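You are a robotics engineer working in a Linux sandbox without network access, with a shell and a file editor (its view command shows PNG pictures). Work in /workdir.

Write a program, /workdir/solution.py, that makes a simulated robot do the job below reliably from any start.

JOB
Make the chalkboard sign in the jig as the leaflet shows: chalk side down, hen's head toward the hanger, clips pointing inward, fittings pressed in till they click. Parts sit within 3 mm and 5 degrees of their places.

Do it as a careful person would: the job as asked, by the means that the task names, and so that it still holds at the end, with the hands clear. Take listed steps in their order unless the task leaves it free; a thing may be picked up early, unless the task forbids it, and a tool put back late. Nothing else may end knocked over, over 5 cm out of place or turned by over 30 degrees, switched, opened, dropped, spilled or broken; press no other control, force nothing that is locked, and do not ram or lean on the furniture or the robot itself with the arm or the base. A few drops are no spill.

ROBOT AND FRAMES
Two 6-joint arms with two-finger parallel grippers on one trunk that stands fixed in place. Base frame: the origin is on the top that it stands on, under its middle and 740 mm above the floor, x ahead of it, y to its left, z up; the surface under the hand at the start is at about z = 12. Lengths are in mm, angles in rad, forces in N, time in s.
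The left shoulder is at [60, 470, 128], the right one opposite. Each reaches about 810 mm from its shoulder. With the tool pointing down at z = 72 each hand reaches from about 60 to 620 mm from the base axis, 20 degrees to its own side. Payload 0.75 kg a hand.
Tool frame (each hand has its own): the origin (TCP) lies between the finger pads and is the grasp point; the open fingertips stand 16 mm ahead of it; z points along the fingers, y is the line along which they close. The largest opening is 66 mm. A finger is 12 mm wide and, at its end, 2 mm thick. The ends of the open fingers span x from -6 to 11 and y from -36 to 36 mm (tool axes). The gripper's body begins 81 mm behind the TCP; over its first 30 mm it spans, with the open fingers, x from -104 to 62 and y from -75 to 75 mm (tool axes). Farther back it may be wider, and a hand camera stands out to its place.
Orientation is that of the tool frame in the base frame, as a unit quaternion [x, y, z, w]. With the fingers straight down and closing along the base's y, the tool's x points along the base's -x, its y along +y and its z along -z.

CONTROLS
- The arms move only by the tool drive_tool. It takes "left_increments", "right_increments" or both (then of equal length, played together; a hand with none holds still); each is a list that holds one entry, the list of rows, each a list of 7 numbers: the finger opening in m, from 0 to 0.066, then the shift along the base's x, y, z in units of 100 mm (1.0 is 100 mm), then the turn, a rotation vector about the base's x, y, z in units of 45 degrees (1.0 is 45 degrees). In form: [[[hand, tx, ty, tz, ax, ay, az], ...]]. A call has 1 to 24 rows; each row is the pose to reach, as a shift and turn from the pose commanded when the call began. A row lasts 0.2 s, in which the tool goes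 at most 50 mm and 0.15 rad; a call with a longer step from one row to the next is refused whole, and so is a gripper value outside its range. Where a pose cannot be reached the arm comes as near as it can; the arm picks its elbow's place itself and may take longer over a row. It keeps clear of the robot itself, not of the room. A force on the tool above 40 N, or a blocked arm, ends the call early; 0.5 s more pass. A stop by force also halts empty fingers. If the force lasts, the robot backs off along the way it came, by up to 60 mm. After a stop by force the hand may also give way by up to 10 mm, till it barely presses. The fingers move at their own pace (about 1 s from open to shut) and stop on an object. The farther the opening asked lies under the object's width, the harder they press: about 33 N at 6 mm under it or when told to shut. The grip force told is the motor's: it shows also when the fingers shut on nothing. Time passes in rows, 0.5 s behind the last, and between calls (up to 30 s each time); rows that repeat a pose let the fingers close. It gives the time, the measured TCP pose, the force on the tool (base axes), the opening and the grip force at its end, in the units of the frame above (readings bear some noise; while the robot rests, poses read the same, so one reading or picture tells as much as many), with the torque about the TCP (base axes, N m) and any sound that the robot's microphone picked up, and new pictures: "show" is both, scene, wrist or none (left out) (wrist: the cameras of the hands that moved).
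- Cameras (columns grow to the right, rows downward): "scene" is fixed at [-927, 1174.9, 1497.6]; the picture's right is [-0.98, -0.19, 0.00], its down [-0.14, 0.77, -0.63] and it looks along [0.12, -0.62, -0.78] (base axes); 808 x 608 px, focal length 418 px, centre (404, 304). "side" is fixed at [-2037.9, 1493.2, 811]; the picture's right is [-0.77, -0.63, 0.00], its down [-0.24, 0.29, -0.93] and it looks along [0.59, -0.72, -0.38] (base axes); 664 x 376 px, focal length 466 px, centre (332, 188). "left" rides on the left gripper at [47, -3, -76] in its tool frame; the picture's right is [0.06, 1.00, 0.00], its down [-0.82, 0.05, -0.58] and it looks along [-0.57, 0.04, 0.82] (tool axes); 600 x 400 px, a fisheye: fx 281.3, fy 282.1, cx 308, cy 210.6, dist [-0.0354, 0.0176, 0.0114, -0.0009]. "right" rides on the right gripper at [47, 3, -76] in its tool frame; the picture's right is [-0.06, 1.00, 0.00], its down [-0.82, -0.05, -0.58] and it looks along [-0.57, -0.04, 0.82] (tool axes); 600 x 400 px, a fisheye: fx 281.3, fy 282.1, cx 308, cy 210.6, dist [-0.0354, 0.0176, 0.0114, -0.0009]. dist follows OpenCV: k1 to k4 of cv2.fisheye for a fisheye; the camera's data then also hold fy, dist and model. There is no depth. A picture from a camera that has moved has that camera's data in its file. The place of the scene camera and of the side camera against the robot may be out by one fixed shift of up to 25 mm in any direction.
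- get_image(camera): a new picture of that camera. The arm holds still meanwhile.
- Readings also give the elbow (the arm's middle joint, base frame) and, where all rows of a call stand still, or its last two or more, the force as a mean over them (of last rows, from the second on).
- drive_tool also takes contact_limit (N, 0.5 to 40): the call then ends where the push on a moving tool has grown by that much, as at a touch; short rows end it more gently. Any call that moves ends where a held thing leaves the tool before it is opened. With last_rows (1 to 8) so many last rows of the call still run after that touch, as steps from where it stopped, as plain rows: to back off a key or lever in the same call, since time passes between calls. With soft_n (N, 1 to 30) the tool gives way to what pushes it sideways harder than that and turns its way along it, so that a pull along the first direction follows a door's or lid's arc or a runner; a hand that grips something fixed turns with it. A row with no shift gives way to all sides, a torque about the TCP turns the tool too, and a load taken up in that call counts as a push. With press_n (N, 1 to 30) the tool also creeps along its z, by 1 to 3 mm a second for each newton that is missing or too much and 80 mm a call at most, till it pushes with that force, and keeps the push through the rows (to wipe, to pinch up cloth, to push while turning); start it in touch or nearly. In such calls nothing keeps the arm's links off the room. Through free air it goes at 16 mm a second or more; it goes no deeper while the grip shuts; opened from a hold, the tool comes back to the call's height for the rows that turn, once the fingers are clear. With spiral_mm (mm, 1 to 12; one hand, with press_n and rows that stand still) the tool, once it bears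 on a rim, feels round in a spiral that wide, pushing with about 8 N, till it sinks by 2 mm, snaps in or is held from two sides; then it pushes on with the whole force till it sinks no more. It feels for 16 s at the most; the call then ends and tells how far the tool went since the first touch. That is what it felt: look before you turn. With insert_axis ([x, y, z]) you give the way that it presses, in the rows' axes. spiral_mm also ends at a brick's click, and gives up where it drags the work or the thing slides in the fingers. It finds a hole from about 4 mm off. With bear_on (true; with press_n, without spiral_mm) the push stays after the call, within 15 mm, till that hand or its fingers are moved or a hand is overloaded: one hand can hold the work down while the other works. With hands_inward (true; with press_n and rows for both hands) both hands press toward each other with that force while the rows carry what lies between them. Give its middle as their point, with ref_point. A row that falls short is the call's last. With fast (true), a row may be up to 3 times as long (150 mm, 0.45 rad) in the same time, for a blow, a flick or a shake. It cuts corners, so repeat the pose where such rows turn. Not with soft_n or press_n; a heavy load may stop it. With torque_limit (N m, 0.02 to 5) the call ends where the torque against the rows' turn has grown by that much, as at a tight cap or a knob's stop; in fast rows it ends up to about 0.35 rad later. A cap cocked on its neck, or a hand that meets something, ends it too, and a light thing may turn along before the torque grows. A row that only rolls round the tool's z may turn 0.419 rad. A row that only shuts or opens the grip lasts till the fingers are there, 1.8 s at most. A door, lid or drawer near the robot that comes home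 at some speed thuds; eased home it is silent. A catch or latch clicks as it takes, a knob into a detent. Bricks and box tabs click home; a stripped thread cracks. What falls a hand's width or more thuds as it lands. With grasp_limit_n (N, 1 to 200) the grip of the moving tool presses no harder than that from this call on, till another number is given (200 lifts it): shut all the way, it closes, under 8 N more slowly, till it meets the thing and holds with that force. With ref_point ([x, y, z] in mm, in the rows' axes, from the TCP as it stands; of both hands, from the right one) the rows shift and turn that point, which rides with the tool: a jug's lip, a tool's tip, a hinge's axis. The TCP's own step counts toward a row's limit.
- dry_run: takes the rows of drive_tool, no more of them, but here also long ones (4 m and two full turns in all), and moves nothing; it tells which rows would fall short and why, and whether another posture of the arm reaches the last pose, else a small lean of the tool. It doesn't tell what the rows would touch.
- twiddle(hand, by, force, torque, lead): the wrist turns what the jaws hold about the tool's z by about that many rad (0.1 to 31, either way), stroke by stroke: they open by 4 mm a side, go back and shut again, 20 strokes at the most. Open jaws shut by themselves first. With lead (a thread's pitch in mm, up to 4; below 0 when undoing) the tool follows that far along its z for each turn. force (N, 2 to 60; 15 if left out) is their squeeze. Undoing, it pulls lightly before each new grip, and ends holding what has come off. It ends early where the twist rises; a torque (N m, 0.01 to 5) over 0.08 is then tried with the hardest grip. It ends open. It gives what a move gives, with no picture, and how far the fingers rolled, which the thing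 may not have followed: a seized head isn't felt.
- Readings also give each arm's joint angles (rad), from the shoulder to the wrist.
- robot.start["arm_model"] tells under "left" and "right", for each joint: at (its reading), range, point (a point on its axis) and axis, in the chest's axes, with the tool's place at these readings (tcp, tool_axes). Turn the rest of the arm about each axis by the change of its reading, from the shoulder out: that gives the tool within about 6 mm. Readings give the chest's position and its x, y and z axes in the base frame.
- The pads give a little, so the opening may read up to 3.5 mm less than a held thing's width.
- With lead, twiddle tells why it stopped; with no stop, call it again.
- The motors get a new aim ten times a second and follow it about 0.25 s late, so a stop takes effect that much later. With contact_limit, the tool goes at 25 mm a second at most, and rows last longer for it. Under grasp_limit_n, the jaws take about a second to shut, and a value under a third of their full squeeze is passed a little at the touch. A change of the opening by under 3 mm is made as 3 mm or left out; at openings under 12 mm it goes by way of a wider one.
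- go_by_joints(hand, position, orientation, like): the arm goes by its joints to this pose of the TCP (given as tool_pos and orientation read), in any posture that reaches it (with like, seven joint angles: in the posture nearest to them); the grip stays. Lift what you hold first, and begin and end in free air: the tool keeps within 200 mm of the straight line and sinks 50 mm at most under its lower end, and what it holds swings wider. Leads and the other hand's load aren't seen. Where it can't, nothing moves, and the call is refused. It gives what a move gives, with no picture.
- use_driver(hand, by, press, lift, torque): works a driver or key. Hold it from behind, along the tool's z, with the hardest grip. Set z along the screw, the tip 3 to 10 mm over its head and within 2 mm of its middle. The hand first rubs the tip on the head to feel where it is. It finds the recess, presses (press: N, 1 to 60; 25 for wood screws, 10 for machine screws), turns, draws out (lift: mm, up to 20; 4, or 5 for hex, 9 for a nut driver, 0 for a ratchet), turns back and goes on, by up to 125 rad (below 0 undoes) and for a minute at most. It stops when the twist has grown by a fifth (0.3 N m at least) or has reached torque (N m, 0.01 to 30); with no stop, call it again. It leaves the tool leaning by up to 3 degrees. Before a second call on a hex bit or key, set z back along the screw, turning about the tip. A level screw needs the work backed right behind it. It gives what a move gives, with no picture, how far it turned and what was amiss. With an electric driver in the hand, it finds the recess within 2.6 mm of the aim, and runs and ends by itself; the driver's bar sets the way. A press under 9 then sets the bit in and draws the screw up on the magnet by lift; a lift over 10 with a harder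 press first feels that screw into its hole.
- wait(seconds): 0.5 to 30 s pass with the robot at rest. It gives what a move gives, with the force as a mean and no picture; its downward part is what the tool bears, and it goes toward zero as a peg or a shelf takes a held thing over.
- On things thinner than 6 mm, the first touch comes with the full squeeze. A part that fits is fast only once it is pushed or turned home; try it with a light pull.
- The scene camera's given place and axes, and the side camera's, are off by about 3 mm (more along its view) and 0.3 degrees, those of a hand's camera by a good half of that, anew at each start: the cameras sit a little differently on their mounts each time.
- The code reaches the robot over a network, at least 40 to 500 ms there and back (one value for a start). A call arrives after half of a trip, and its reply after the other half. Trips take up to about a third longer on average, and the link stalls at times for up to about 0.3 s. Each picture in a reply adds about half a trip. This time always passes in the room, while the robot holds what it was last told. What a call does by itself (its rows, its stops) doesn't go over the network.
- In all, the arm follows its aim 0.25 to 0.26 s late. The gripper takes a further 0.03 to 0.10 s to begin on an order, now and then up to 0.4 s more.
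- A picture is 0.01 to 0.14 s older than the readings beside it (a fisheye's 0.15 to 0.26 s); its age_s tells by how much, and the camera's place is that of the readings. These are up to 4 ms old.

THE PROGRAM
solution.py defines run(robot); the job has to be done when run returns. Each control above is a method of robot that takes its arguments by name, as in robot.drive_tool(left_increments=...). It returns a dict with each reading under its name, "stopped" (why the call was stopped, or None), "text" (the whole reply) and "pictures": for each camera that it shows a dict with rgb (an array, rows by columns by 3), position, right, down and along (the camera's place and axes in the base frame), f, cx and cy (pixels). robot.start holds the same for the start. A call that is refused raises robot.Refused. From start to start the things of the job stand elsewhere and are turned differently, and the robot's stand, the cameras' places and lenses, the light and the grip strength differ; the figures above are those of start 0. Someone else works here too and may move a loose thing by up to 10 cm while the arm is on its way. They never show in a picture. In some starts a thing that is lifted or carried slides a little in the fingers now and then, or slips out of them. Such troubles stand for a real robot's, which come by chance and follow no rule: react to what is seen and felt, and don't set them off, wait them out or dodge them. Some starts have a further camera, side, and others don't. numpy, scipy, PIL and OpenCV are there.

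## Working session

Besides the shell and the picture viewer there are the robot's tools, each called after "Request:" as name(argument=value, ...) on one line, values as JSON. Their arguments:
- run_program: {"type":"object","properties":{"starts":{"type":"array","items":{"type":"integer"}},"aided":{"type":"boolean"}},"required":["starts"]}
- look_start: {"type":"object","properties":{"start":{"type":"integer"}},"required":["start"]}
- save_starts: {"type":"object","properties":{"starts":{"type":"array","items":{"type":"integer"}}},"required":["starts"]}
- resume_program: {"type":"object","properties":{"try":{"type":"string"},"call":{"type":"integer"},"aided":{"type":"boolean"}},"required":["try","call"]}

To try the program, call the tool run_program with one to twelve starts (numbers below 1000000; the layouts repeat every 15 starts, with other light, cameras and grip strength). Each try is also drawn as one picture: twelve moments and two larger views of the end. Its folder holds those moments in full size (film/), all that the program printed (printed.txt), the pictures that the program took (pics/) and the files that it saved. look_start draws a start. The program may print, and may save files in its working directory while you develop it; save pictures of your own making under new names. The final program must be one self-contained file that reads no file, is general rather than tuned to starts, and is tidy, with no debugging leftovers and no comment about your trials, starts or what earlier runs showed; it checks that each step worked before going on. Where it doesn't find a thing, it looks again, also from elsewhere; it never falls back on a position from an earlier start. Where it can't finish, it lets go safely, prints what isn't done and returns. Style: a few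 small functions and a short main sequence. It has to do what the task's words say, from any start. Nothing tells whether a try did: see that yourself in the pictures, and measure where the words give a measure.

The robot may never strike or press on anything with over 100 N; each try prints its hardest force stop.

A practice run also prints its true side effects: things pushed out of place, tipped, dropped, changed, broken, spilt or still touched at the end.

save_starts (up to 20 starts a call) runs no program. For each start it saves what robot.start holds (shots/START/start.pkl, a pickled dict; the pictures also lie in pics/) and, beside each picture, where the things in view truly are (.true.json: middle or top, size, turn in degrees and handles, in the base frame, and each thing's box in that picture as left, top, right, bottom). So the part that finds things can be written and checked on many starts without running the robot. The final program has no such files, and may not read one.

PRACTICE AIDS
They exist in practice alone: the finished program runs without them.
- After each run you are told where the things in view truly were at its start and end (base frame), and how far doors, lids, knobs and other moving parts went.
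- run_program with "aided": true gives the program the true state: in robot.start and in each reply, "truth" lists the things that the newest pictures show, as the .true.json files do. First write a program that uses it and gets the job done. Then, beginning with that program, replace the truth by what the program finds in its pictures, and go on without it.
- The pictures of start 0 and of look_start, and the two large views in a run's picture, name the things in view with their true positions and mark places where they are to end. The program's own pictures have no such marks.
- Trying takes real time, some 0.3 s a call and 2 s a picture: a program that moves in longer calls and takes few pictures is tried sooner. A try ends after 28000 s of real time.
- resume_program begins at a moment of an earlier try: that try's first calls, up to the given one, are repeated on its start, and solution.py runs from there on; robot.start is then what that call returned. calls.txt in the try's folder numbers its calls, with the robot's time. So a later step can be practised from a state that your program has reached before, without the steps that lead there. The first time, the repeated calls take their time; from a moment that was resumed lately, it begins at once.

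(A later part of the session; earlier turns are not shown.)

```bash
cd /workdir && cat src/d_*.py src/e_*.py
```

```text
# ---------------------------------------------------------------- pictures

FAR = 5000


class Lens:
    """A fisheye lens."""

    def __init__(self, picture):
        self.focal, self.centre = np.array([picture['f'], picture['fy']]), np.array([picture['cx'], picture['cy']])
        self.angles = np.linspace(0, 2, 2000)
        self.radii = self.angles * np.polyval([*picture['dist'][::-1], 1], self.angles ** 2)
        self.all_rays = self.rays(np.dstack(np.indices(picture['rgb'].shape[:2])[::-1]))

    def project(self, points):
        across = np.hypot(points[..., 0], points[..., 1]) + 1e-9
        radius = np.interp(np.arctan2(across, points[..., 2]), self.angles, self.radii)
        return points[..., :2] * (radius / across)[..., None] * self.focal + self.centre

    def rays(self, pixels):
        flat = (pixels - self.centre) / self.focal
        angle = np.interp(norm(flat, axis=-1, keepdims=True), self.radii, self.angles)
        return np.concatenate([unit(flat) * np.sin(angle), np.cos(angle)], -1)


def sample(image, pixels):
    """An image's values at a two-dimensional array of pixels."""
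    return cv2.remap(image, pixels.astype(np.float32), None, cv2.INTER_LINEAR).astype(np.float32)


def ramp(value, zero, one):
    return np.clip((value - zero) / (one - zero), 0, 1)


def grown(mask, pixels):
    return cv2.dilate(mask.astype(np.uint8), cv2.getStructuringElement(cv2.MORPH_ELLIPSE, (2 * pixels + 1,) * 2)) > 0


def material(name, rgb, grey):
    """How well each pixel suits a material, from 0 to 1; grey is the bare table's colour."""
    red, green, blue = (np.log(rgb + np.float32(5)) - np.log(grey + 5, dtype=np.float32)).transpose(2, 0, 1)
    redness, yellowness = red - green, green - blue
    warm, brass = ramp(redness + yellowness, 0.1, 0.3), ramp(yellowness, 0.36, 0.52)
    reddish = ramp(redness - yellowness, -0.04, 0.04)
    if name == 'dark':
        around = cv2.resize(cv2.medianBlur(rgb[::4, ::4, 2].copy(), 25), rgb.shape[1::-1])
        return ramp((rgb[..., 2] + 5.0) / (around + 5.0), 0.85, 0.6) * (1 - warm)
    if name == 'paper':
        return cv2.morphologyEx(ramp(blue, 0.1, 0.3) * (1 - warm), cv2.MORPH_CLOSE, np.ones((9, 9)))
    if name == 'finger':
        return ramp(rgb.max(2).astype(np.float32), 110, 70)
    return {'green': ramp(redness, -0.1, -0.25), 'black': ramp(np.maximum(red, blue), -0.2, -0.55), 'warm': warm,
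            'plain': ramp(redness, 0.25, 0.12), 'scarlet': ramp(redness, 0.55, 0.75),
            'wood': warm * (1 - reddish) * (1 - brass), 'red': ramp(redness, 0.05, 0.13) * reddish, 'brass': brass * (1 - reddish)}[name]


class View:
    """A picture from a hand camera."""

    def __init__(self, arm, picture):
        self.arm, self.lens, self.opening, self.joints = arm, arm.lens, arm.width, arm.joints
        self.camera = arm.tool() @ arm.camera
        self.rgb = cv2.GaussianBlur(picture['rgb'], (0, 0), 0.7)
        fingers = self.cover(finger_solids(self.opening), arm.tool())
        self.free = ~grown(fingers, 4) & (self.lens.all_rays[..., 2] > 0.52)
        self.colours, self.traces, self.depth = {}, {}, np.full(self.free.shape, FAR, np.uint16)

    def project(self, points):
        return self.lens.project(carry(inv(self.camera), points))

    def onto(self, pixels, height):
        """Where these pixels lie on a level plane."""
        rays = self.lens.rays(pixels) @ self.camera[:3, :3].T
        return self.camera[:3, 3] + rays * (height - self.camera[2, 3]) / np.minimum(rays[..., 2:], -1e-3)

    def cover(self, clouds, place):
        """The pixels covered by convex clouds of points."""
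        mask = np.zeros(self.rgb.shape[:2], np.uint8)
        for cloud in clouds:
            pixels = np.rint(16 * self.project(carry(place, cloud))).astype(np.int32)
            cv2.fillConvexPoly(mask, cv2.convexHull(pixels), 1, shift=4)
        return mask > 0

    def colour(self, name):
        if name not in self.colours:
            self.colours[name] = np.uint8(255 * material(name, self.rgb, self.arm.grey))
        return self.colours[name]

    def blobs(self, name, least):
        _, _, stats, middles = cv2.connectedComponentsWithStats(np.uint8((self.colour(name) > 128) & self.free))
        return middles[1:][stats[1:, cv2.CC_STAT_AREA] >= least]

    def trace(self, thing):
        """The numbers of the pixels that a thing covers, and how far off it is at each."""
        key = thing.kind, thing.place.tobytes()
        if key not in self.traces:
            local, shape = inv(thing.place) @ self.camera, thing.kind.shape
            spots = np.flatnonzero(self.cover(shape.clouds, thing.place) & self.free)
            reach = shape.hit(local[:3, 3], self.lens.all_rays.reshape(-1, 3)[spots] @ local[:3, :3].T)
            self.traces[key] = np.int32(spots), np.uint16(np.minimum(reach, FAR))
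        return self.traces[key]

    def expect(self, things, colour=None):
        """Notes how far off the known things are, and gives the pixels where they account for a colour."""
        self.depth[:] = FAR
        alike = np.zeros_like(self.free)
        for thing in things:
            spots, reach = self.trace(thing)
            nearer = reach < self.depth.ravel()[spots]
            alike.put(spots[nearer], colour in thing.kind.colours)
            self.depth.put(spots[nearer], reach[nearer])
        return grown(alike, 2)

    def unhidden(self, points, pixels, slack):
        return sample(self.depth, pixels) + slack > norm(points - self.camera[:3, 3], axis=-1)

    def signs(self, colour, things):
        """For each pixel: 1 where it shows a colour that no known thing accounts for, -1 where not, 0 if in doubt."""
        signs = (self.colour(colour) / np.float32(127.5) - 1) * self.free
        signs[self.expect(things, colour) & (signs > -0.8)] = 0
        return signs

    def votes(self, points, colour, things):
        pixels = self.project(points)
        return sample(self.signs(colour, things), pixels) * self.unhidden(points, pixels, 6)


def match_edges(kind, place, view, reach, usable):
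    """For the edge points of a thing: the point, the edge found near it in the picture, its normal, its weight."""
    points, across, outline = kind.shape.edges((inv(place) @ view.camera)[:3, 3])
    pixels = view.project(carry(place, points))
    normals = unit(view.project(carry(place, points + 0.2 * across)) - pixels)
    steps = np.arange(-reach - 2, reach + 2.01, 0.5)
    lines = pixels[:, None] + normals[:, None] * steps[:, None]
    rgb, colour = sample(view.rgb, lines), sample(view.colour(kind.colour), lines) / 255
    shown = sample(usable.view(np.uint8), lines)[:, 4:-4] > 0
    contrast = norm(rgb[:, 4:-2] - rgb[:, 2:-4], axis=2)
    before, peak, after = contrast[:, :-2], contrast[:, 1:-1], contrast[:, 2:]
    suits = colour[:, :-8] * np.where(outline[:, None], 1 - 0.6 * colour[:, 8:], 0.5 * colour[:, 8:])
    merit = peak / (peak + 12) * (peak > 5) * (peak >= before) * (peak >= after) * suits * shown
    best = np.arange(len(points)), (merit * np.exp(-0.5 * (steps[4:-4] / reach) ** 2)).argmax(1)
    offset = steps[4:-4][best[1]] + 0.25 * (before - after)[best] / np.minimum((before + after - 2 * peak)[best], -1e-3)
    found = pixels + normals * np.clip(offset, -reach, reach)[:, None]
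    keep = shown[:, len(steps) // 2 - 4] & np.ravel(view.unhidden(carry(place, points), pixels[None], 3))
    return points[keep], found[keep], normals[keep], merit[best][keep]


def fit(kind, guess, views, spread, reaches=(6, 4, 2.5, 1.5), usable=None):
    """Draws a guessed pose onto the edges in the views. Gives the pose, the share of edges met and its information."""
    place, prior = guess, np.diag(1 / np.square(spread))
    nudges = np.vstack([np.zeros(6), 1e-4 * np.eye(6)])
    for reach in reaches:
        matches = [match_edges(kind, place, view, reach, usable(view) if usable else view.free) for view in views]
        merit = np.concatenate([match[3] for match in matches])
        for _ in range(4):
            near = moved(place, nudges)
            errors = np.hstack([((view.project(carry(near, points)) - found) * normals).sum(-1)
                                for view, (points, found, normals, _) in zip(views, matches)])
            slopes = (errors[1:] - errors[0]) / 1e-4
            weighted = slopes * merit / (1 + (4 * errors[0] / reach) ** 2)
            information = weighted @ slopes.T
            place = moved(place, -np.linalg.solve(information + prior, weighted @ errors[0] + prior @ gap(guess, place)))
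    return place, np.sum((merit > 0.08) * np.exp(-errors[0] ** 2)) / (len(merit) + 10), information


# ---------------------------------------------------------------- the arms

LINKS = pose([(0, 0, 0), (0, 0, 0), (59.55, 0, 300), (0, 0, 200), (0, 0, 100), (0, 0, 200)])
AXES = Z, Y, Y, Z, Y, Z
LOWEST, HIGHEST = np.array([[-2.2, -1.2, 0.66, -2.7, 0.3, -2.92], [2.2, 1.15, 2.75, 2.7, 2.05, 2.92]])
PLAY = np.array([2.5, 11, 6, 2, 4, 1.5]) / 1000
STIFFNESS = np.array([75, 280, 245, 45, 120, 25]) * 1000
DOWN = spin(Y, np.pi)
FINGERTIP = np.array([3, 0, 16])
FINGER = np.array([(-72, -26, 19, 4, 26), (-50, -27, 25, 4, 28), (-30, -23, 17, 3, 22),
                   (-12, -11.9, 13.7, 2.8, 14), (16, -1.8, 8.2, 0, 1.75)])
HAND = np.vstack([box((-30, -6, 17), np.linspace(-76, 76, 11), (-73, -95)), box((40, 62), (-18, 0, 18), (-73, -92)),
                  box(np.linspace(-115, -45, 6), (-22, 0, 22), (-97, -135)),
                  *(ring(0, 0, 40, z, 8) for z in range(-225, -105, 23))])
SLEEVE = np.vstack([ring(0, 0, 35, z, 6) for z in range(0, 300, 25)])


def frames(joints):
    """The poses of an arm's links from its shoulder."""
    out = [np.eye(4)]
    for number, (link, axis) in enumerate(zip(LINKS, AXES)):
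        out.append(out[-1] @ link @ spin(axis, joints[..., number]))
    return out[1:]


def solve(tool):
    """The joint angles for a pose of the tool from the shoulder, and whether the arm is long enough."""
    upper, crook = np.hypot(300, 59.55), np.arctan2(59.55, 300)
    x, y, z = np.moveaxis(tool[..., :3, 3] - 200 * tool[..., :3, 2], -1, 0)
    cosine = (x * x + y * y + z * z - upper ** 2 - 300 ** 2) / (600 * upper)
    waist, bend = np.arctan2(y, x), np.arccos(np.clip(cosine, -1, 1))
    lean = np.arctan2(np.hypot(x, y), z) - np.arctan2(300 * np.sin(bend), upper + 300 * np.cos(bend))
    wrist = spin(Y, -lean - bend) @ spin(Z, -waist) @ tool
    return np.stack([waist, lean - crook, bend + crook, np.arctan2(wrist[..., 1, 2], wrist[..., 0, 2]),
                     np.arccos(np.clip(wrist[..., 2, 2], -1, 1)),
                     np.arctan2(wrist[..., 2, 1], -wrist[..., 2, 0])], -1), cosine < 1


def finger_points(opening, depths):
    """Points round both fingers at these depths along the tool, as [finger, point, xyz]."""
    out = []
    for z in depths:
        x0, x1, y0, y1 = (np.interp(z, FINGER[:, 0], column) for column in FINGER.T[1:])
        out += [box(np.linspace(x0, x1, 3), (opening / 2 + y0, opening / 2 + y1), [z])]
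    return np.vstack(out) * np.array([[(1, 1, 1)], [(1, -1, 1)]])


def finger_solids(opening):
    depths = np.r_[np.linspace(-72, -12, 9), 2, 16]
    return [solid for pair in zip(depths, depths[1:]) for solid in finger_points(opening, pair)]


class Arm:
    """One arm. Its poses are true ones: the errors of its readings are fitted and taken out."""
    ERROR_SIZES = np.r_[0.008, 0.008, 0.015, 0.05, 0.05, 0.05, 8, 8, 8, 0.015, 0.015, 0.015, 2, 2, 4, 0.005, 0.005, 0.005]

    def __init__(self, cell, name, side):
        self.cell, self.name, self.side = cell, name, side
        picture = cell.readings['pictures'][name]
        camera = pose(picture['position'])
        camera[:3, :3] = np.c_[picture['right'], picture['down'], picture['along']]
        self.shoulder, self.mount = pose((60, 470 * side, 128)), inv(self.told) @ camera
        self.lens, self.grey = Lens(picture), np.full(3, 120)
        self.lag, self.strain, self.opening = np.zeros(6), 0, 66
        self.load = self.hold = self.first_hold = self.source = self.errand = None
        self.set_errors(np.zeros(18))

    def set_errors(self, errors):
        self.errors, scaled = errors, errors * self.ERROR_SIZES
        self.offsets, self.base, self.camera = scaled[:6], moved(self.shoulder, scaled[6:12]), moved(self.mount, scaled[12:])

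    def read(self, what):
        return self.cell.readings[f'{self.name}_{what}']

    @property
    def width(self):
        return self.read('gripper_width')

    @property
    def told(self):
        return pose(self.read('tool_pos'), Rotation.from_quat(self.read('orientation')).as_rotvec())

    @property
    def joints(self):
        return solve(inv(self.shoulder) @ self.told)[0]

    def tool(self, joints=None):
        return self.base @ frames((self.joints if joints is None else joints) + self.offsets)[-1]

    def reach(self, tools):
        """The joint readings at these poses, and which of them are well within the arm's range."""
        joints = solve(inv(self.base) @ tools)[0] - self.offsets
        return joints, np.all((joints > LOWEST) & (joints < HIGHEST), -1)

    def room(self, joints, relief, opening, load=None):
        """How freely the arm stands at each of these postures: 0 not at all, 1 barely, 2 well, 3 amply."""
        links = frames(joints + self.offsets)
        tips = finger_points(opening, (16, 11, 6, 0, -8, -18)).reshape(-1, 3)
        tips = carry(self.base @ links[5], tips if load is None else np.vstack([tips, load]))
        hand = np.vstack([HAND, *finger_points(opening, (-30, -44, -58))])
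        body = np.concatenate([carry(self.base @ links[5], hand), carry(self.base @ links[2], SLEEVE),
                               carry(self.base @ links[1], SLEEVE[42:])], -2)
        return sum((relief.over(tips, level) > 0) & (relief.over(body, level + 2) > 0) for level in range(3))

    def play(self, path, strains=None):
        """Drives through postures, a row each, leading every joint by as much as its friction holds it back."""
        for first in range(0, len(path), 24):
            last = self.joints
            start, aims, self.strain = frames(last + self.lag + self.strain)[-1], [], 0
            for joints in path[first:first + 24]:
                self.lag = np.where(abs(joints - last) > 0.0015, np.sign(joints - last) * PLAY, self.lag)
                last = np.where((joints - last) * self.lag < 0, last, joints)
                aims.append(last + self.lag)
            aims = np.array(aims) + (0 if strains is None else strains)
            self.drive(gap(start, frames(aims)[-1]) / np.repeat([100, 45 * DEG], 3))
            self.strain = 0 if strains is None else aims[-1] - self.lag - self.joints

    def drive(self, steps):
        rows = np.c_[np.full(len(steps), self.opening / 1000), steps].tolist()
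        try:
            self.cell.readings = self.cell.robot.drive_tool(**{f'{self.name}_increments': [rows]})
        except self.cell.robot.Refused as refusal:
            raise Trouble(f'the {self.name} arm refused a move ({refusal})') from refusal
        self.cell.heard += self.cell.readings['text']
        if self.cell.readings['stopped']:
            raise Trouble(f"the {self.name} arm was stopped ({self.cell.readings['stopped']})")

    def paced(self, path, stride):
        """Thins a dense path of postures to rows of at most this length."""
        tools = self.tool(path)
        steps = gap(tools[:-1], tools[1:])
        rows = np.r_[0, np.maximum(norm(steps[:, :3], axis=1) / stride, norm(steps[:, 3:], axis=1) / 0.1).cumsum()]
        marks = np.linspace(0, rows[-1], int(rows[-1]) + 2)[1:]
        return np.array([np.interp(np.r_[marks, marks[-1]], rows, joint) for joint in path.T]).T

    def glide(self, goal, stride=12):
        """Moves the tool along a straight line."""
        start = self.tool()
        line = moved(start, np.linspace(0, 1, 20)[:, None] * gap(start, goal))
        self.play(self.paced(self.reach(line)[0], stride))

    def settle(self, goal, back, within):
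        """Comes onto a pose, always from the same side so that friction acts alike, till little is left over."""
        aim = goal
        for attempt in range(6):
            end, away = self.reach(np.array([aim, pose(back) @ aim]))[0]
            away += np.where(away - end < -0.002, -0.006, 0.006)
            shares = np.array([0.75, 0.55, 0.38, 0.24, 0.13, 0.05, 0, 0])[:, None]
            self.play(np.vstack([self.paced(np.array([self.joints, away]), 14), end + shares * (away - end)]))
            error = gap(self.tool(), goal)
            debug(' settle', attempt, -error / np.repeat([1, DEG], 3), self.read('contact_force'))
            if attempt and error[:3] @ unit(back) < -4:
                raise Trouble(f'something is in the way of the {self.name} hand')
            error[3:5] *= norm(error[3:5]) > 0.9 * DEG
            size = norm(error * (1, 1, 0.4, 25, 25, 25))
            if size < within:
                break
            aim, within = moved(self.tool(), error * (1 if size > 1.5 else 0.7)), within + 0.08

    @property
    def held(self):
        """The pose of the part in the hand."""
        return self.tool() @ self.hold

    def tool_for(self, place):
        """The tool's pose that puts the part in the hand at a place."""
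        return place @ inv(self.hold)

    def approach(self, goal, back=12 * Z, within=0.6):
        """Settles short of a pose, and goes straight on to it or till it rests on something; gives how much is left."""
        way = unit(back)
        self.settle(pose(back) @ goal, 17 * way, within)
        for limit in 30, 3:
            left = gap(goal, self.tool())[:3] @ way
            if left > 0.6:
                line = pose(np.outer(np.linspace(0, -min(left, limit), 5), way)) @ self.tool()
                self.play(self.paced(self.reach(line)[0], 2.5), self.strain)
                debug(' approach', gap(goal, self.tool()) / np.repeat([1, DEG], 3), self.read('contact_force'))
        return gap(goal, self.tool())[:3] @ way

    def push(self, goal, force):
        """Moves toward a pose against what is in the way, with the soft joints strained so as to bear by a force."""
        start, end = self.joints, self.reach(goal)[0]
        tips = carry(frames(end + np.vstack([np.zeros(6), 1e-4 * np.eye(6)]))[-1], FINGERTIP[None])[:, 0]
        strain = (tips[1:] - tips[0]) @ force / 1e-4 / STIFFNESS
        shares = np.minimum(np.arange(1, 8) / 5, 1)[:, None]
        self.play(start + shares * (end - start), self.strain + shares * (strain - self.strain))

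    def relax(self):
        self.push(self.tool(), 0 * Z)

    def raised(self, joints, height):
        tool = pose(height * Z) @ frames(joints)[-1]
        wrist = tool[:3, 3] - 200 * tool[:3, 2]
        tool[:2, 3] -= unit(wrist[:2]) * max(0, norm(wrist[:2]) - np.sqrt(max(1e4, 588 ** 2 - wrist[2] ** 2)))
        return np.clip(solve(tool)[0], LOWEST - 0.05, HIGHEST + 0.05) if height else joints

    def travel(self, goal):
        """Moves the tool to a pose by the shortest of several ways that keeps clear of everything."""
        relief, start, end = self.cell.relief(self.load), self.joints, self.reach(goal)[0]
        load = carry(self.hold, self.load.kind.shape.points[::5]) if self.load else None
        lifts, home = (0, 30, 70, 130, 200, 280), self.reach(self.rest)[0]
        ways = [np.array([start, self.raised(start, a), self.raised(end, b), end]) for a, b in product(lifts, lifts)]
        ways += [np.insert(way, 2, np.c_[way[1:3, 0], [home[1:5]] * 2, way[1:3, 5]], 0) for way in ways]
        best, best_lack = None, np.inf
        for way in sorted(ways, key=lambda way: norm(np.diff(way, axis=0) * (5, 5, 4, 2, 2, 0.5), axis=1).sum()):
            path = self.paced(np.vstack([np.linspace(a, b, 30) for a, b in zip(way, way[1:])]), 8)
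            lack = np.array([1000, 10, 1, 0])[self.room(path, relief, self.opening or self.width, load)].sum()
            if lack < best_lack:
                best, best_lack = np.vstack([start, path]), lack
            if lack == 0:
                break
        self.play(self.paced(best, 26))

    @property
    def rest(self):
        return pose((330, 500 * self.side, 250)) @ DOWN

    def grip(self, opening):
        self.opening = min(66, opening)
        self.drive(np.zeros((2, 6)))

    def look(self):
        return View(self, self.cell.robot.get_image(camera=self.name)['pictures'][self.name])


class Cell:
    """The robot and all that is known of its table."""

    def __init__(self, robot):
        self.robot, self.readings, self.heard = robot, robot.start, ''
        self.arms = Arm(self, 'left', 1), Arm(self, 'right', -1)
        self.things = [Thing(TRUNK, pose())] + [Thing(ARM_BASE, pose((60, 470 * arm.side, 0))) for arm in self.arms]
        self.jig, self.views = None, []

    def others(self, thing):
        return [other for other in self.things if other is not thing]

    def loose(self, kind):
        return [thing for thing in self.things if thing.kind is kind and not thing.fitted]

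    def relief(self, without=None):
        return Relief(self.others(without))

    def use(self, arm):
        """Takes the other arm out of this one's way."""
        for other in self.arms:
            if other is not arm and not other.load and norm(gap(other.tool(), other.rest)[:3]) > 40:
                other.travel(other.rest)
        return arm
```

```bash
cd /workdir && cat src/i_*.py
```

```text
# ---------------------------------------------------------------- picking up and putting down

EMPTY = 1.0


def levelled(place):
    """A pose with any slight tilt taken out, since parts rest on their faces."""
    up = place[:3, abs(place[2, :3]).argmax()]
    tilt = np.cross(up * np.sign(up[2]), Z)
    return moved(place, np.r_[0, 0, 0, tilt * (norm(tilt) < 0.08)])


def examine(cell, thing):
    """Looks closely at a part from several sides and corrects its pose and its kind; tells whether it is there."""
    kind, place = thing.kind, thing.place
    aims = [carry(place, kind.shape.middle + x * X) for x in ((-70, 0, 70) if kind in RAILS else (0, 0))]
    views = look_round(cell, aims, 140 if kind in PINS else 200)
    for view in views:
        view.expect(cell.others(thing))
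    if kind in PINS:
        place, share = recognise(kind, thing.middle, views)
        place = levelled(place)
    else:
        spread = (8, 8, 4, 0.05, 0.05, 0.1) if kind is BOARD else (8, 8, 4, 0.005, 0.005, 0.1)
        place = fit(kind, place, views, spread, (14, 9, 6))[0]
        if kind in RAILS:
            kind, place = read_rail(place, views)
        place, share, _ = fit(kind, place, views, spread, (5, 4, 2.5, 2))
    debug('examine', kind.name, place, share, gap(thing.place, place) / np.repeat([1, DEG], 3), view=views, things=[Thing(kind, place)])
    if share > 0.4:
        thing.kind, thing.place = kind, place
    return share > 0.4


def find_parts(cell, kind, views, zone):
    if kind in PINS:
        return find_fittings(cell, kind, 2, views, zone)
    return [cell.things.pop()] if find_large(cell, kind, views, zone, [kind.shape.middle[2] * 1.5], 180) else []


def candidates(cell, kind):
    """Where a loose part of a kind may be: where it last was, then round that place, then anywhere on the table."""
    lookalikes = [thing for other in RAILS if kind in RAILS and other is not kind for thing in cell.loose(other)]
    for thing in cell.loose(kind)[::-1] + lookalikes:
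        cell.things.remove(thing)
        yield thing
        if thing not in cell.things:
            views = look_round(cell, ring(*thing.middle[:2], 60, 20, 5), 220)
            yield from find_parts(cell, thing.kind, views, within(thing.middle, 170))
    for height in 215, 260:
        views = [view for arm in cell.arms for view in sweep(cell, arm, height)] + circle_jig(cell, cell.arms[1], 3, [260])
        yield from find_parts(cell, kind, views, ON_TABLE)


def pick_out(cell, kind):
    """A loose part of a kind, with its pose checked from close by."""
    for thing in candidates(cell, kind):
        cell.things.append(thing)
        if not examine(cell, thing) and kind is not BOARD:
            cell.things.remove(thing)
        elif thing.kind is kind:
            return thing
    raise Failure(f'no {kind.name} is in sight')


def take(cell, arm, thing, grip, skew):
    """Grips a part and lifts it."""
    tool, width = (column[grip] for column in grips(thing.kind)[:2])
    thing.tried.append(thing.place @ tool)
    arm.opening = min(66, width + slack(skew) + 16 * (thing.kind is BOARD))
    cell.use(arm).travel(askew(thing.place @ tool, skew) @ pose(-32 * Z))
    view = arm.look()
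    view.expect(cell.others(thing))
    place, share, _ = fit(thing.kind, thing.place, [view], (3, 3, 0.3, 0.005, 0.005, 0.05))
    debug('take', gap(thing.place, place) / np.repeat([1, DEG], 3), share, view=view, things=[Thing(thing.kind, place)])
    if share > 0.2:
        thing.place = place
    elif len(thing.tried) % 2:
        raise Trouble(f'the {thing.kind.name} is not where it was')
    goal = askew(thing.place @ tool, skew)
    left = arm.approach(goal, -14 * goal[:3, 2], 0.9)
    if left > 3.5:
        raise Trouble(f'the fingers do not get round the {thing.kind.name}')
    arm.grip(0)
    debug('gripped', width, arm.width, arm.read('gripper_force'), gap(arm.tool(), goal) / np.repeat([1, DEG], 3))
    if arm.width < EMPTY or abs(arm.width - width) > 3 + 20 * norm(skew):
        arm.grip(max(width, arm.width) + slack(skew))
        raise Trouble(f'the fingers did not shut on the {thing.kind.name} as they should')
    arm.load, arm.source = thing, thing.place
    arm.hold = arm.first_hold = pose((inv(arm.tool()) @ goal)[:3, 3] * (1, 0, 1) + 4 * norm(skew) * Z) @ inv(tool)
    arm.glide(pose(32 * Z) @ arm.tool(), 6)


def check_hold(arm):
    """Measures how the part sits between the fingers, where it may have slid; gives the picture."""
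    view, kind = arm.look(), arm.load.kind
    view.camera, view.colours['dark'] = arm.camera, view.colour('black')
    slides, spread = ([0 * Z], (1, 0.5, 0.5, 0.01, 0.02, 0.02)) if kind in PINS else (box((0, -6, 6), [0], (0, 6)), (3, 0.5, 3, 0.01, 0.1, 0.02))
    arm.hold, share, _ = max((fit(kind, pose(slide) @ arm.first_hold, [view], spread) for slide in slides), key=lambda result: result[1])
    view.camera = arm.tool() @ arm.camera
    debug('hold', gap(arm.first_hold, arm.hold) / np.repeat([1, DEG], 3), share, arm.width, view=view, things=[Thing(kind, arm.held)])
    view.expect([Thing(kind, arm.held)])
    return view


def let_go(arm):
    arm.relax()
    arm.load.place, arm.load = arm.held, None
    arm.grip(arm.width + 9)
    arm.glide(arm.tool() @ pose(-30 * Z), 6)


def set_down(arm, place):
    arm.travel(arm.tool_for(pose(30 * Z) @ place))
    check_hold(arm)
    arm.approach(arm.tool_for(pose(-Z) @ place), 14 * Z, 3)
    let_go(arm)


def back_off(cell):
    """Brings the hands into free air after a mishap, and notes where a part was lost."""
    for arm in cell.arms:
        if arm.load and arm.width < EMPTY:
            place = pose(-arm.held[2, 3] * Z) @ arm.held
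            sunk = cell.relief(arm.load).over(carry(place, arm.load.kind.shape.points), 0)
            arm.load.place, arm.load = pose(-sunk * Z) @ place, None
        if arm.tool()[2, 3] < 100:
            arm.glide(pose(25 * Z) @ arm.tool() if arm.load else arm.tool() @ pose(-30 * Z), 6)


def touch(cell, point):
    """Sets the shut fingertips of one hand on a point; gives that arm."""
    tools, relief, options = pose(point + 12 * Z) @ ATTITUDES @ pose(-FINGERTIP), cell.relief(), []
    for arm in cell.arms:
        joints, good = arm.reach(tools)
        good &= arm.reach(pose(20 * Z) @ tools)[1] & (arm.room(joints, relief, 0) > 0)
        options += [(tool[2, 2] + 0.01 * norm(angles - arm.joints), arm, tool) for tool, angles in zip(tools[good], joints[good])]
    if not options:
        raise Trouble('no hand gets there')
    _, arm, tool = min(options, key=lambda option: option[0])
    arm.grip(0)
    cell.use(arm).travel(pose(20 * Z) @ tool)
    arm.approach(pose(-14 * Z) @ tool, 14 * Z, 1.5)
    return arm
```

```bash
cd /workdir && cat -n src/j_*.py
```

```text
     1	# ---------------------------------------------------------------- fitting the parts
     2	
     3	def lay_rail(cell, arm, seat):
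     4	    """Lays a rail between the jig's blocks; the short ones come in from outside, against the mitres."""
     5	    arm.travel(arm.tool_for(pose(38 * Z) @ seat))
     6	    check_hold(arm)
     7	    goal = arm.tool_for(seat @ pose((0, 0.3, -1.5)))
     8	    if arm.load.kind is not LONG_RAIL:
     9	        arm.settle(pose(16.5 * Z) @ goal, 14 * Z - 8 * seat[:3, 1], 2)
    10	    if arm.approach(goal, 16.5 * Z) > 1.5:
    11	        arm.push(pose(-2 * Z) @ arm.tool(), -6 * Z)
    12	    debug('laid', gap(seat, arm.held) / np.repeat([1, DEG], 3), arm.read('contact_force'))
    13	    let_go(arm)
    14	
    15	
    16	def vantage(arm, seat):
    17	    """A pose over a seat from which the camera sees the holes past the fitting in the hand."""
    18	    kind, shifts = arm.load.kind, box(range(-60, 11, 10), (-20, 0, 20), (-20, 0))
    19	    tools = pose(32 * Z) @ arm.tool_for(seat) @ pose(shifts)
    20	    rims = carry(seat, np.vstack([ring(x, y, 9, 0) for x, y, _ in PINS[kind]]))
    21	    hand = Shape([carry(arm.hold, solid) for solid in kind.shape.solids] + list(finger_points(arm.width, (-30, 16))), 20)
    22	    eye = arm.camera[:3, 3]
    23	    hidden = [np.isfinite(hand.hit(eye, points - eye)).mean() for points in carry(inv(tools), rims)]
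    24	    joints, good = arm.reach(tools)
    25	    room = arm.room(joints, arm.cell.relief(arm.load), arm.width, carry(arm.hold, kind.shape.points[::5]))
    26	    return tools[np.argmin(norm(shifts, axis=1) / 500 + hidden + np.array([9, 0.5, 0.1, 0])[room * good])]
    27	
    28	
    29	def sight_holes(arm, seat):
    30	    """Where the holes for the fitting in the hand are."""
    31	    arm.travel(vantage(arm, seat))
    32	    view, pins = check_hold(arm), carry(seat, PINS[arm.load.kind])
    33	    holes, contrasts = map(np.array, zip(*(find_hole(view, pin) for pin in pins)))
    34	    debug('holes', *(holes - pins)[:, :2], contrasts, 'pitch', norm(holes[0] - holes[-1]))
    35	    seen = contrasts > 0.35
    36	    return holes if seen.all() else pins + (holes - pins)[seen].sum(0)
    37	
    38	
    39	def close_mitre(arm, aim, holes, first):
    40	    """Draws two rails together with one pin of the joiner in the hand."""
    41	    tip, along = PINS[JOINER][first] - 10 * Z, unit(holes[1 - first] - holes[first])
    42	    tilted = aim @ spin(Y, np.sign(tip[0]) * 11 * DEG)
    43	    tilted = pose(holes[first] - carry(tilted, tip)) @ tilted
    44	    arm.settle(arm.tool_for(pose(6 * Z) @ tilted))
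    45	    arm.lower(tilted[2, 3] - 5)
    46	    arm.push(pose(2 * along) @ arm.tool(), 2 * along - Z)
    47	    debug('drawn', gap(tilted, arm.held) / np.repeat([1, DEG], 3), along, arm.read('contact_force'))
    48	    arm.relax()
    49	
    50	
    51	def press(arm, thing, seat):
    52	    """Presses a fitting down, harder and harder, till it clicks; tells whether it went into its holes."""
    53	    for force in 8, 18, 25, 31:
    54	        if 'snap' in arm.cell.heard:
    55	            break
    56	        with suppress(Trouble):
    57	            arm.push(pose(min(seat[2, 3] - arm.held[2, 3], -1) * Z) @ arm.tool(), -force * Z)
    58	        debug('press', force, gap(seat, arm.held) / np.repeat([1, DEG], 3), arm.read('contact_force'), arm.width)
    59	        if force > 10 and arm.held[2, 3] > seat[2, 3] + 2.5:
    60	            break
    61	    thing.fitted = 'snap' in arm.cell.heard
    62	    return thing.fitted or arm.held[2, 3] < seat[2, 3] + 2.5
    63	
    64	
    65	def plug(cell, arm, seat):
    66	    """Feeds a fitting's pins into their holes, looking anew after each miss, and presses it home."""
    67	    pins, cell.heard = carry(seat, PINS[arm.load.kind]), ''
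    68	    for attempt, aside in enumerate([*np.zeros((3, 3)), *ring(0, 0, 0.8, 0, 3), *ring(0, 0, -1.5, 0, 5)]):
    69	        holes = sight_holes(arm, seat) + aside
    70	        turn = np.cross(unit(pins[-1] - pins[0]), unit(holes[-1] - holes[0]))
    71	        aim = moved(seat, np.r_[(holes - pins).mean(0), 0.8 * turn])
    72	        if arm.load.kind is JOINER and norm(holes[1] - holes[0]) > 24.9 and attempt % 3 < 2:
    73	            close_mitre(arm, aim, holes, attempt % 3)
    74	        else:
    75	            arm.settle(arm.tool_for(pose(16 * Z) @ aim))
    76	            left = arm.lower(seat[2, 3] + 4)
    77	            debug('fed', left, aside, gap(aim, arm.held) / np.repeat([1, DEG], 3), arm.read('contact_force'))
    78	            if (left < 1.8 or 'snap' in cell.heard) and press(arm, arm.load, seat):
    79	                return let_go(arm)
    80	        arm.glide(pose(20 * Z) @ arm.tool())
    81	    set_down(arm, arm.source)
    82	
    83	
    84	def press_home(cell, thing, seat):
    85	    """Presses with the fingertips on a fitting that stands in its holes."""
    86	    arm = touch(cell, carry(thing.place, thing.kind.shape.points[:, 2].max() * Z))
    87	    arm.hold, cell.heard = inv(arm.tool()) @ thing.place, ''
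    88	    press(arm, thing, seat)
    89	    arm.glide(pose(30 * Z) @ arm.tool(), 6)
    90	
    91	
    92	BOARD_ENTRY = pose(102 * Y, -17 * DEG * X) @ pose(-102 * Y)
    93	BUSY_HAND = Kind('hand', [np.vstack([box((-10, 15), (-10, 10), [16]), box((-120, 70), (-85, 85), (-70, -450))])], 'dark black', 12)
    94	
    95	
    96	def watch_board(cell, arm):
    97	    """Measures with the other hand's camera how the board sits in this hand."""
    98	    board = arm.load
    99	    board.place = arm.held
   100	    cell.things.append(Thing(BUSY_HAND, arm.tool()))
   101	    try:
   102	        examine(cell, board)
   103	        cell.use(arm)
   104	    finally:
   105	        cell.things.pop()
   106	    arm.hold = inv(arm.tool()) @ board.place
   107	
   108	
   109	def lay_board(cell, arm, entry):
   110	    """Sets the board's far edge into the rabbet, then lets its near edge down on the lower finger."""
   111	    seat = entry @ inv(BOARD_ENTRY)
   112	    across, ahead = seat[:3, :2].T
   113	    arm.travel(arm.tool_for(pose(35 * Z) @ entry))
   114	    watch_board(cell, arm)
   115	    back = 12 * Z - 12 * ahead
   116	    arm.settle(arm.tool_for(pose(back) @ entry), back, 3)
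   117	    arm.settle(arm.tool_for(pose(0.25 * back) @ entry), back, 0.8)
   118	    arm.glide(pose(-0.4 * back) @ arm.tool(), 2)
   119	    debug('board in', gap(entry, arm.held) / np.repeat([1, DEG], 3), arm.read('contact_force'))
   120	    arm.load.place, arm.load = seat, None
   121	    arm.grip(40)
   122	    tip = min(carry(arm.tool(), FINGERTIP + box([0], (-20, 20), [0])), key=lambda point: point[2])
   123	    end = carry(seat, np.array([carry(inv(seat), tip)[0], -92, 7]))
   124	    arm.glide(pose(end, -33 * DEG * across) @ pose(-tip) @ arm.tool(), 3)
   125	    debug('board down', arm.read('contact_force'))
   126	    arm.glide(pose(-18 * ahead) @ arm.tool(), 2)
   127	    arm.glide(pose(40 * Z) @ arm.tool())
   128	
   129	
   130	def slide_board(cell, board, seat):
   131	    """Draws the board toward its seat with the fingertips, by the corner that is farthest out."""
   132	    corners = box((-45, 45), (-70, 70), [2])
   133	    errors = (carry(seat, corners) - carry(board.place, corners)) * (1, 1, 0)
   134	    worst = norm(errors, axis=1).argmax()
   135	    arm = touch(cell, carry(board.place, corners[worst]))
   136	    arm.push(pose(errors[worst] - 3 * Z) @ arm.tool(), 3 * unit(errors[worst]) - 4 * Z)
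   137	    arm.glide(pose(30 * Z) @ arm.tool(), 6)
   138	
   139	
   140	# ---------------------------------------------------------------- the job
   141	
   142	def survey(cell):
   143	    """Finds the jig, the arms' errors, and everything on the table."""
   144	    cell.things.append(Thing(UNSEEN, pose()))
   145	    for arm in cell.arms:
   146	        views = sweep(cell, arm, 235)
   147	        arm.grey = table_grey(views)
   148	        cell.views += views
   149	    calibrate(cell)
   150	    for arm in cell.arms[::-1]:
   151	        cell.views += circle_jig(cell, arm, 5, (290, 340))
   152	    calibrate(cell)
   153	    cell.things.pop()
   154	    find_bench(cell)
   155	    for kind in LONG_RAIL, LONG_RAIL, SHORT_RAIL, SHORT_RAIL:
   156	        find_large(cell, kind, cell.views, ON_TABLE, [17], 180)
   157	    for kind in JOINER, HANGER, CLIP:
   158	        cell.things += find_fittings(cell, kind, len(SEATS[kind]), cell.views, ON_TABLE)
   159	
   160	
   161	def find_hen(cell):
   162	    """Finds the hen's red head on the chalkboard: that side is to lie up, and the hanger goes to that end of the jig."""
   163	    board = cell.loose(BOARD)[0]
   164	    for _ in range(2):
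   165	        face = carry(board.place, box(range(-64, 65, 4), range(-92, 93, 4), [2]))[None]
   166	        for view in look_round(cell, carry(board.place, 90 * Z) - 30 * Z, 3, 160):
   167	            head = face[view.votes(face, 'scarlet', cell.things) > 0.5]
   168	            debug('hen', len(head), head.mean(0))
   169	            if len(head) > 10 and carry(inv(board.place), view.camera[:3, 3])[2] > 0:
   170	                cell.jig = cell.jig @ spin(Z, np.pi * (head[:, 1].mean() < board.middle[1]))
   171	                return
   172	        board.place = board.place @ spin(Y, np.pi)
   173	    raise Trouble('the hen is not in sight')
   174	
   175	
   176	def tell_hanger_rail(cell):
   177	    """Tells the hanger rail from the short one by its two more holes."""
   178	    marks = {}
   179	    for _ in range(2):
   180	        rail = pick_out(cell, SHORT_RAIL)
   181	        rail.kind = HANGER_RAIL
   182	        marks[rail] = hanger_holes(rail, look_round(cell, rail.middle, 1, 160))
   183	    debug('hanger holes', *marks.values())
   184	    min(marks, key=marks.get).kind = SHORT_RAIL
   185	
   186	
   187	def misfit(thing, seat):
   188	    """How far a part lies off a seat at the most: across, and upward."""
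   189	    errors = carry(thing.place, thing.kind.shape.points) - carry(seat, thing.kind.shape.points)
   190	    return norm(errors[:, :2], axis=1).max(), errors[:, 2].max()
   191	
   192	
   193	def free_seats(cell, kind):
   194	    taken = [thing.place for thing in cell.things if thing.kind is kind and thing.fitted]
   195	    turns = (0, np.pi) if kind in (JOINER, HANGER, BOARD) else [0]
   196	    seats = [cell.jig @ seat @ spin(Z, turn) for seat in SEATS[kind] for turn in turns]
   197	    return [seat for seat in seats if all(norm(gap(seat, place)[:3]) > 20 for place in taken)]
   198	
   199	
   200	def advance(cell, kind):
   201	    """Looks at a loose part of a kind and does the next thing that it needs."""
   202	    seats, thing = free_seats(cell, kind), pick_out(cell, kind)
   203	    seat = min(seats, key=lambda seat: misfit(thing, seat))
   204	    across, height = misfit(thing, seat)
   205	    debug('misfit', across, height)
   206	    if kind in PINS:
   207	        if across < 3 and height < 9:
   208	            press_home(cell, thing, seat)
   209	    else:
   210	        thing.fitted = across < 3.5 and height < (1.7 if kind is BOARD else 4)
   211	    if kind is BOARD and not thing.fitted and height < 25:
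   212	        slide_board(cell, thing, seat)
   213	    elif not thing.fitted:
   214	        goals = [seat @ BOARD_ENTRY] if kind is BOARD else seats
   215	        arm, grip, skew, target = plan(cell, thing, goals)
   216	        put = plug if kind in PINS else lay_board if kind is BOARD else lay_rail
   217	        arm.errand = partial(put, cell, arm, target) if any(target is goal for goal in goals) else partial(set_down, arm, target)
   218	        take(cell, arm, thing, grip, skew)
   219	
   220	
   221	def install(cell, kind):
   222	    """Fills all the seats for a kind of part."""
   223	    for _ in range(12 + 12 * len(SEATS[kind])):
   224	        if not free_seats(cell, kind):
   225	            return
   226	        try:
   227	            next((arm.errand for arm in cell.arms if arm.load), partial(advance, cell, kind))()
   228	        except Trouble as trouble:
   229	            print(f'{kind.name}: {trouble}')
   230	            debug('TROUBLE', trouble)
   231	            with suppress(Trouble):
   232	                back_off(cell)
   233	        debug('CHECKPOINT', cell)
   234	    raise Trouble(f'a {kind.name} does not go into its place')
   235	
   236	
   237	def clear_hands(cell):
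   238	    """Puts back what a hand still holds, and takes both hands away."""
   239	    for arm in cell.arms:
   240	        with suppress(Trouble):
   241	            if arm.load:
   242	                set_down(arm, arm.source)
   243	        with suppress(Trouble):
   244	            if arm.load:
   245	                let_go(arm)
   246	            arm.travel(arm.rest)
   247	
   248	
   249	def run(robot):
   250	    cell, left = Cell(robot), list(SEATS)
   251	    try:
   252	        survey(cell)
   253	        debug('CHECKPOINT', cell)
   254	        find_hen(cell)
   255	        tell_hanger_rail(cell)
   256	        for kind in SEATS:
   257	            install(cell, kind)
   258	            left.remove(kind)
   259	    except Trouble as trouble:
   260	        print(f"Not finished, as {trouble}. Still to be fitted: {', '.join(kind.name for kind in left)}.")
   261	    clear_hands(cell)
```

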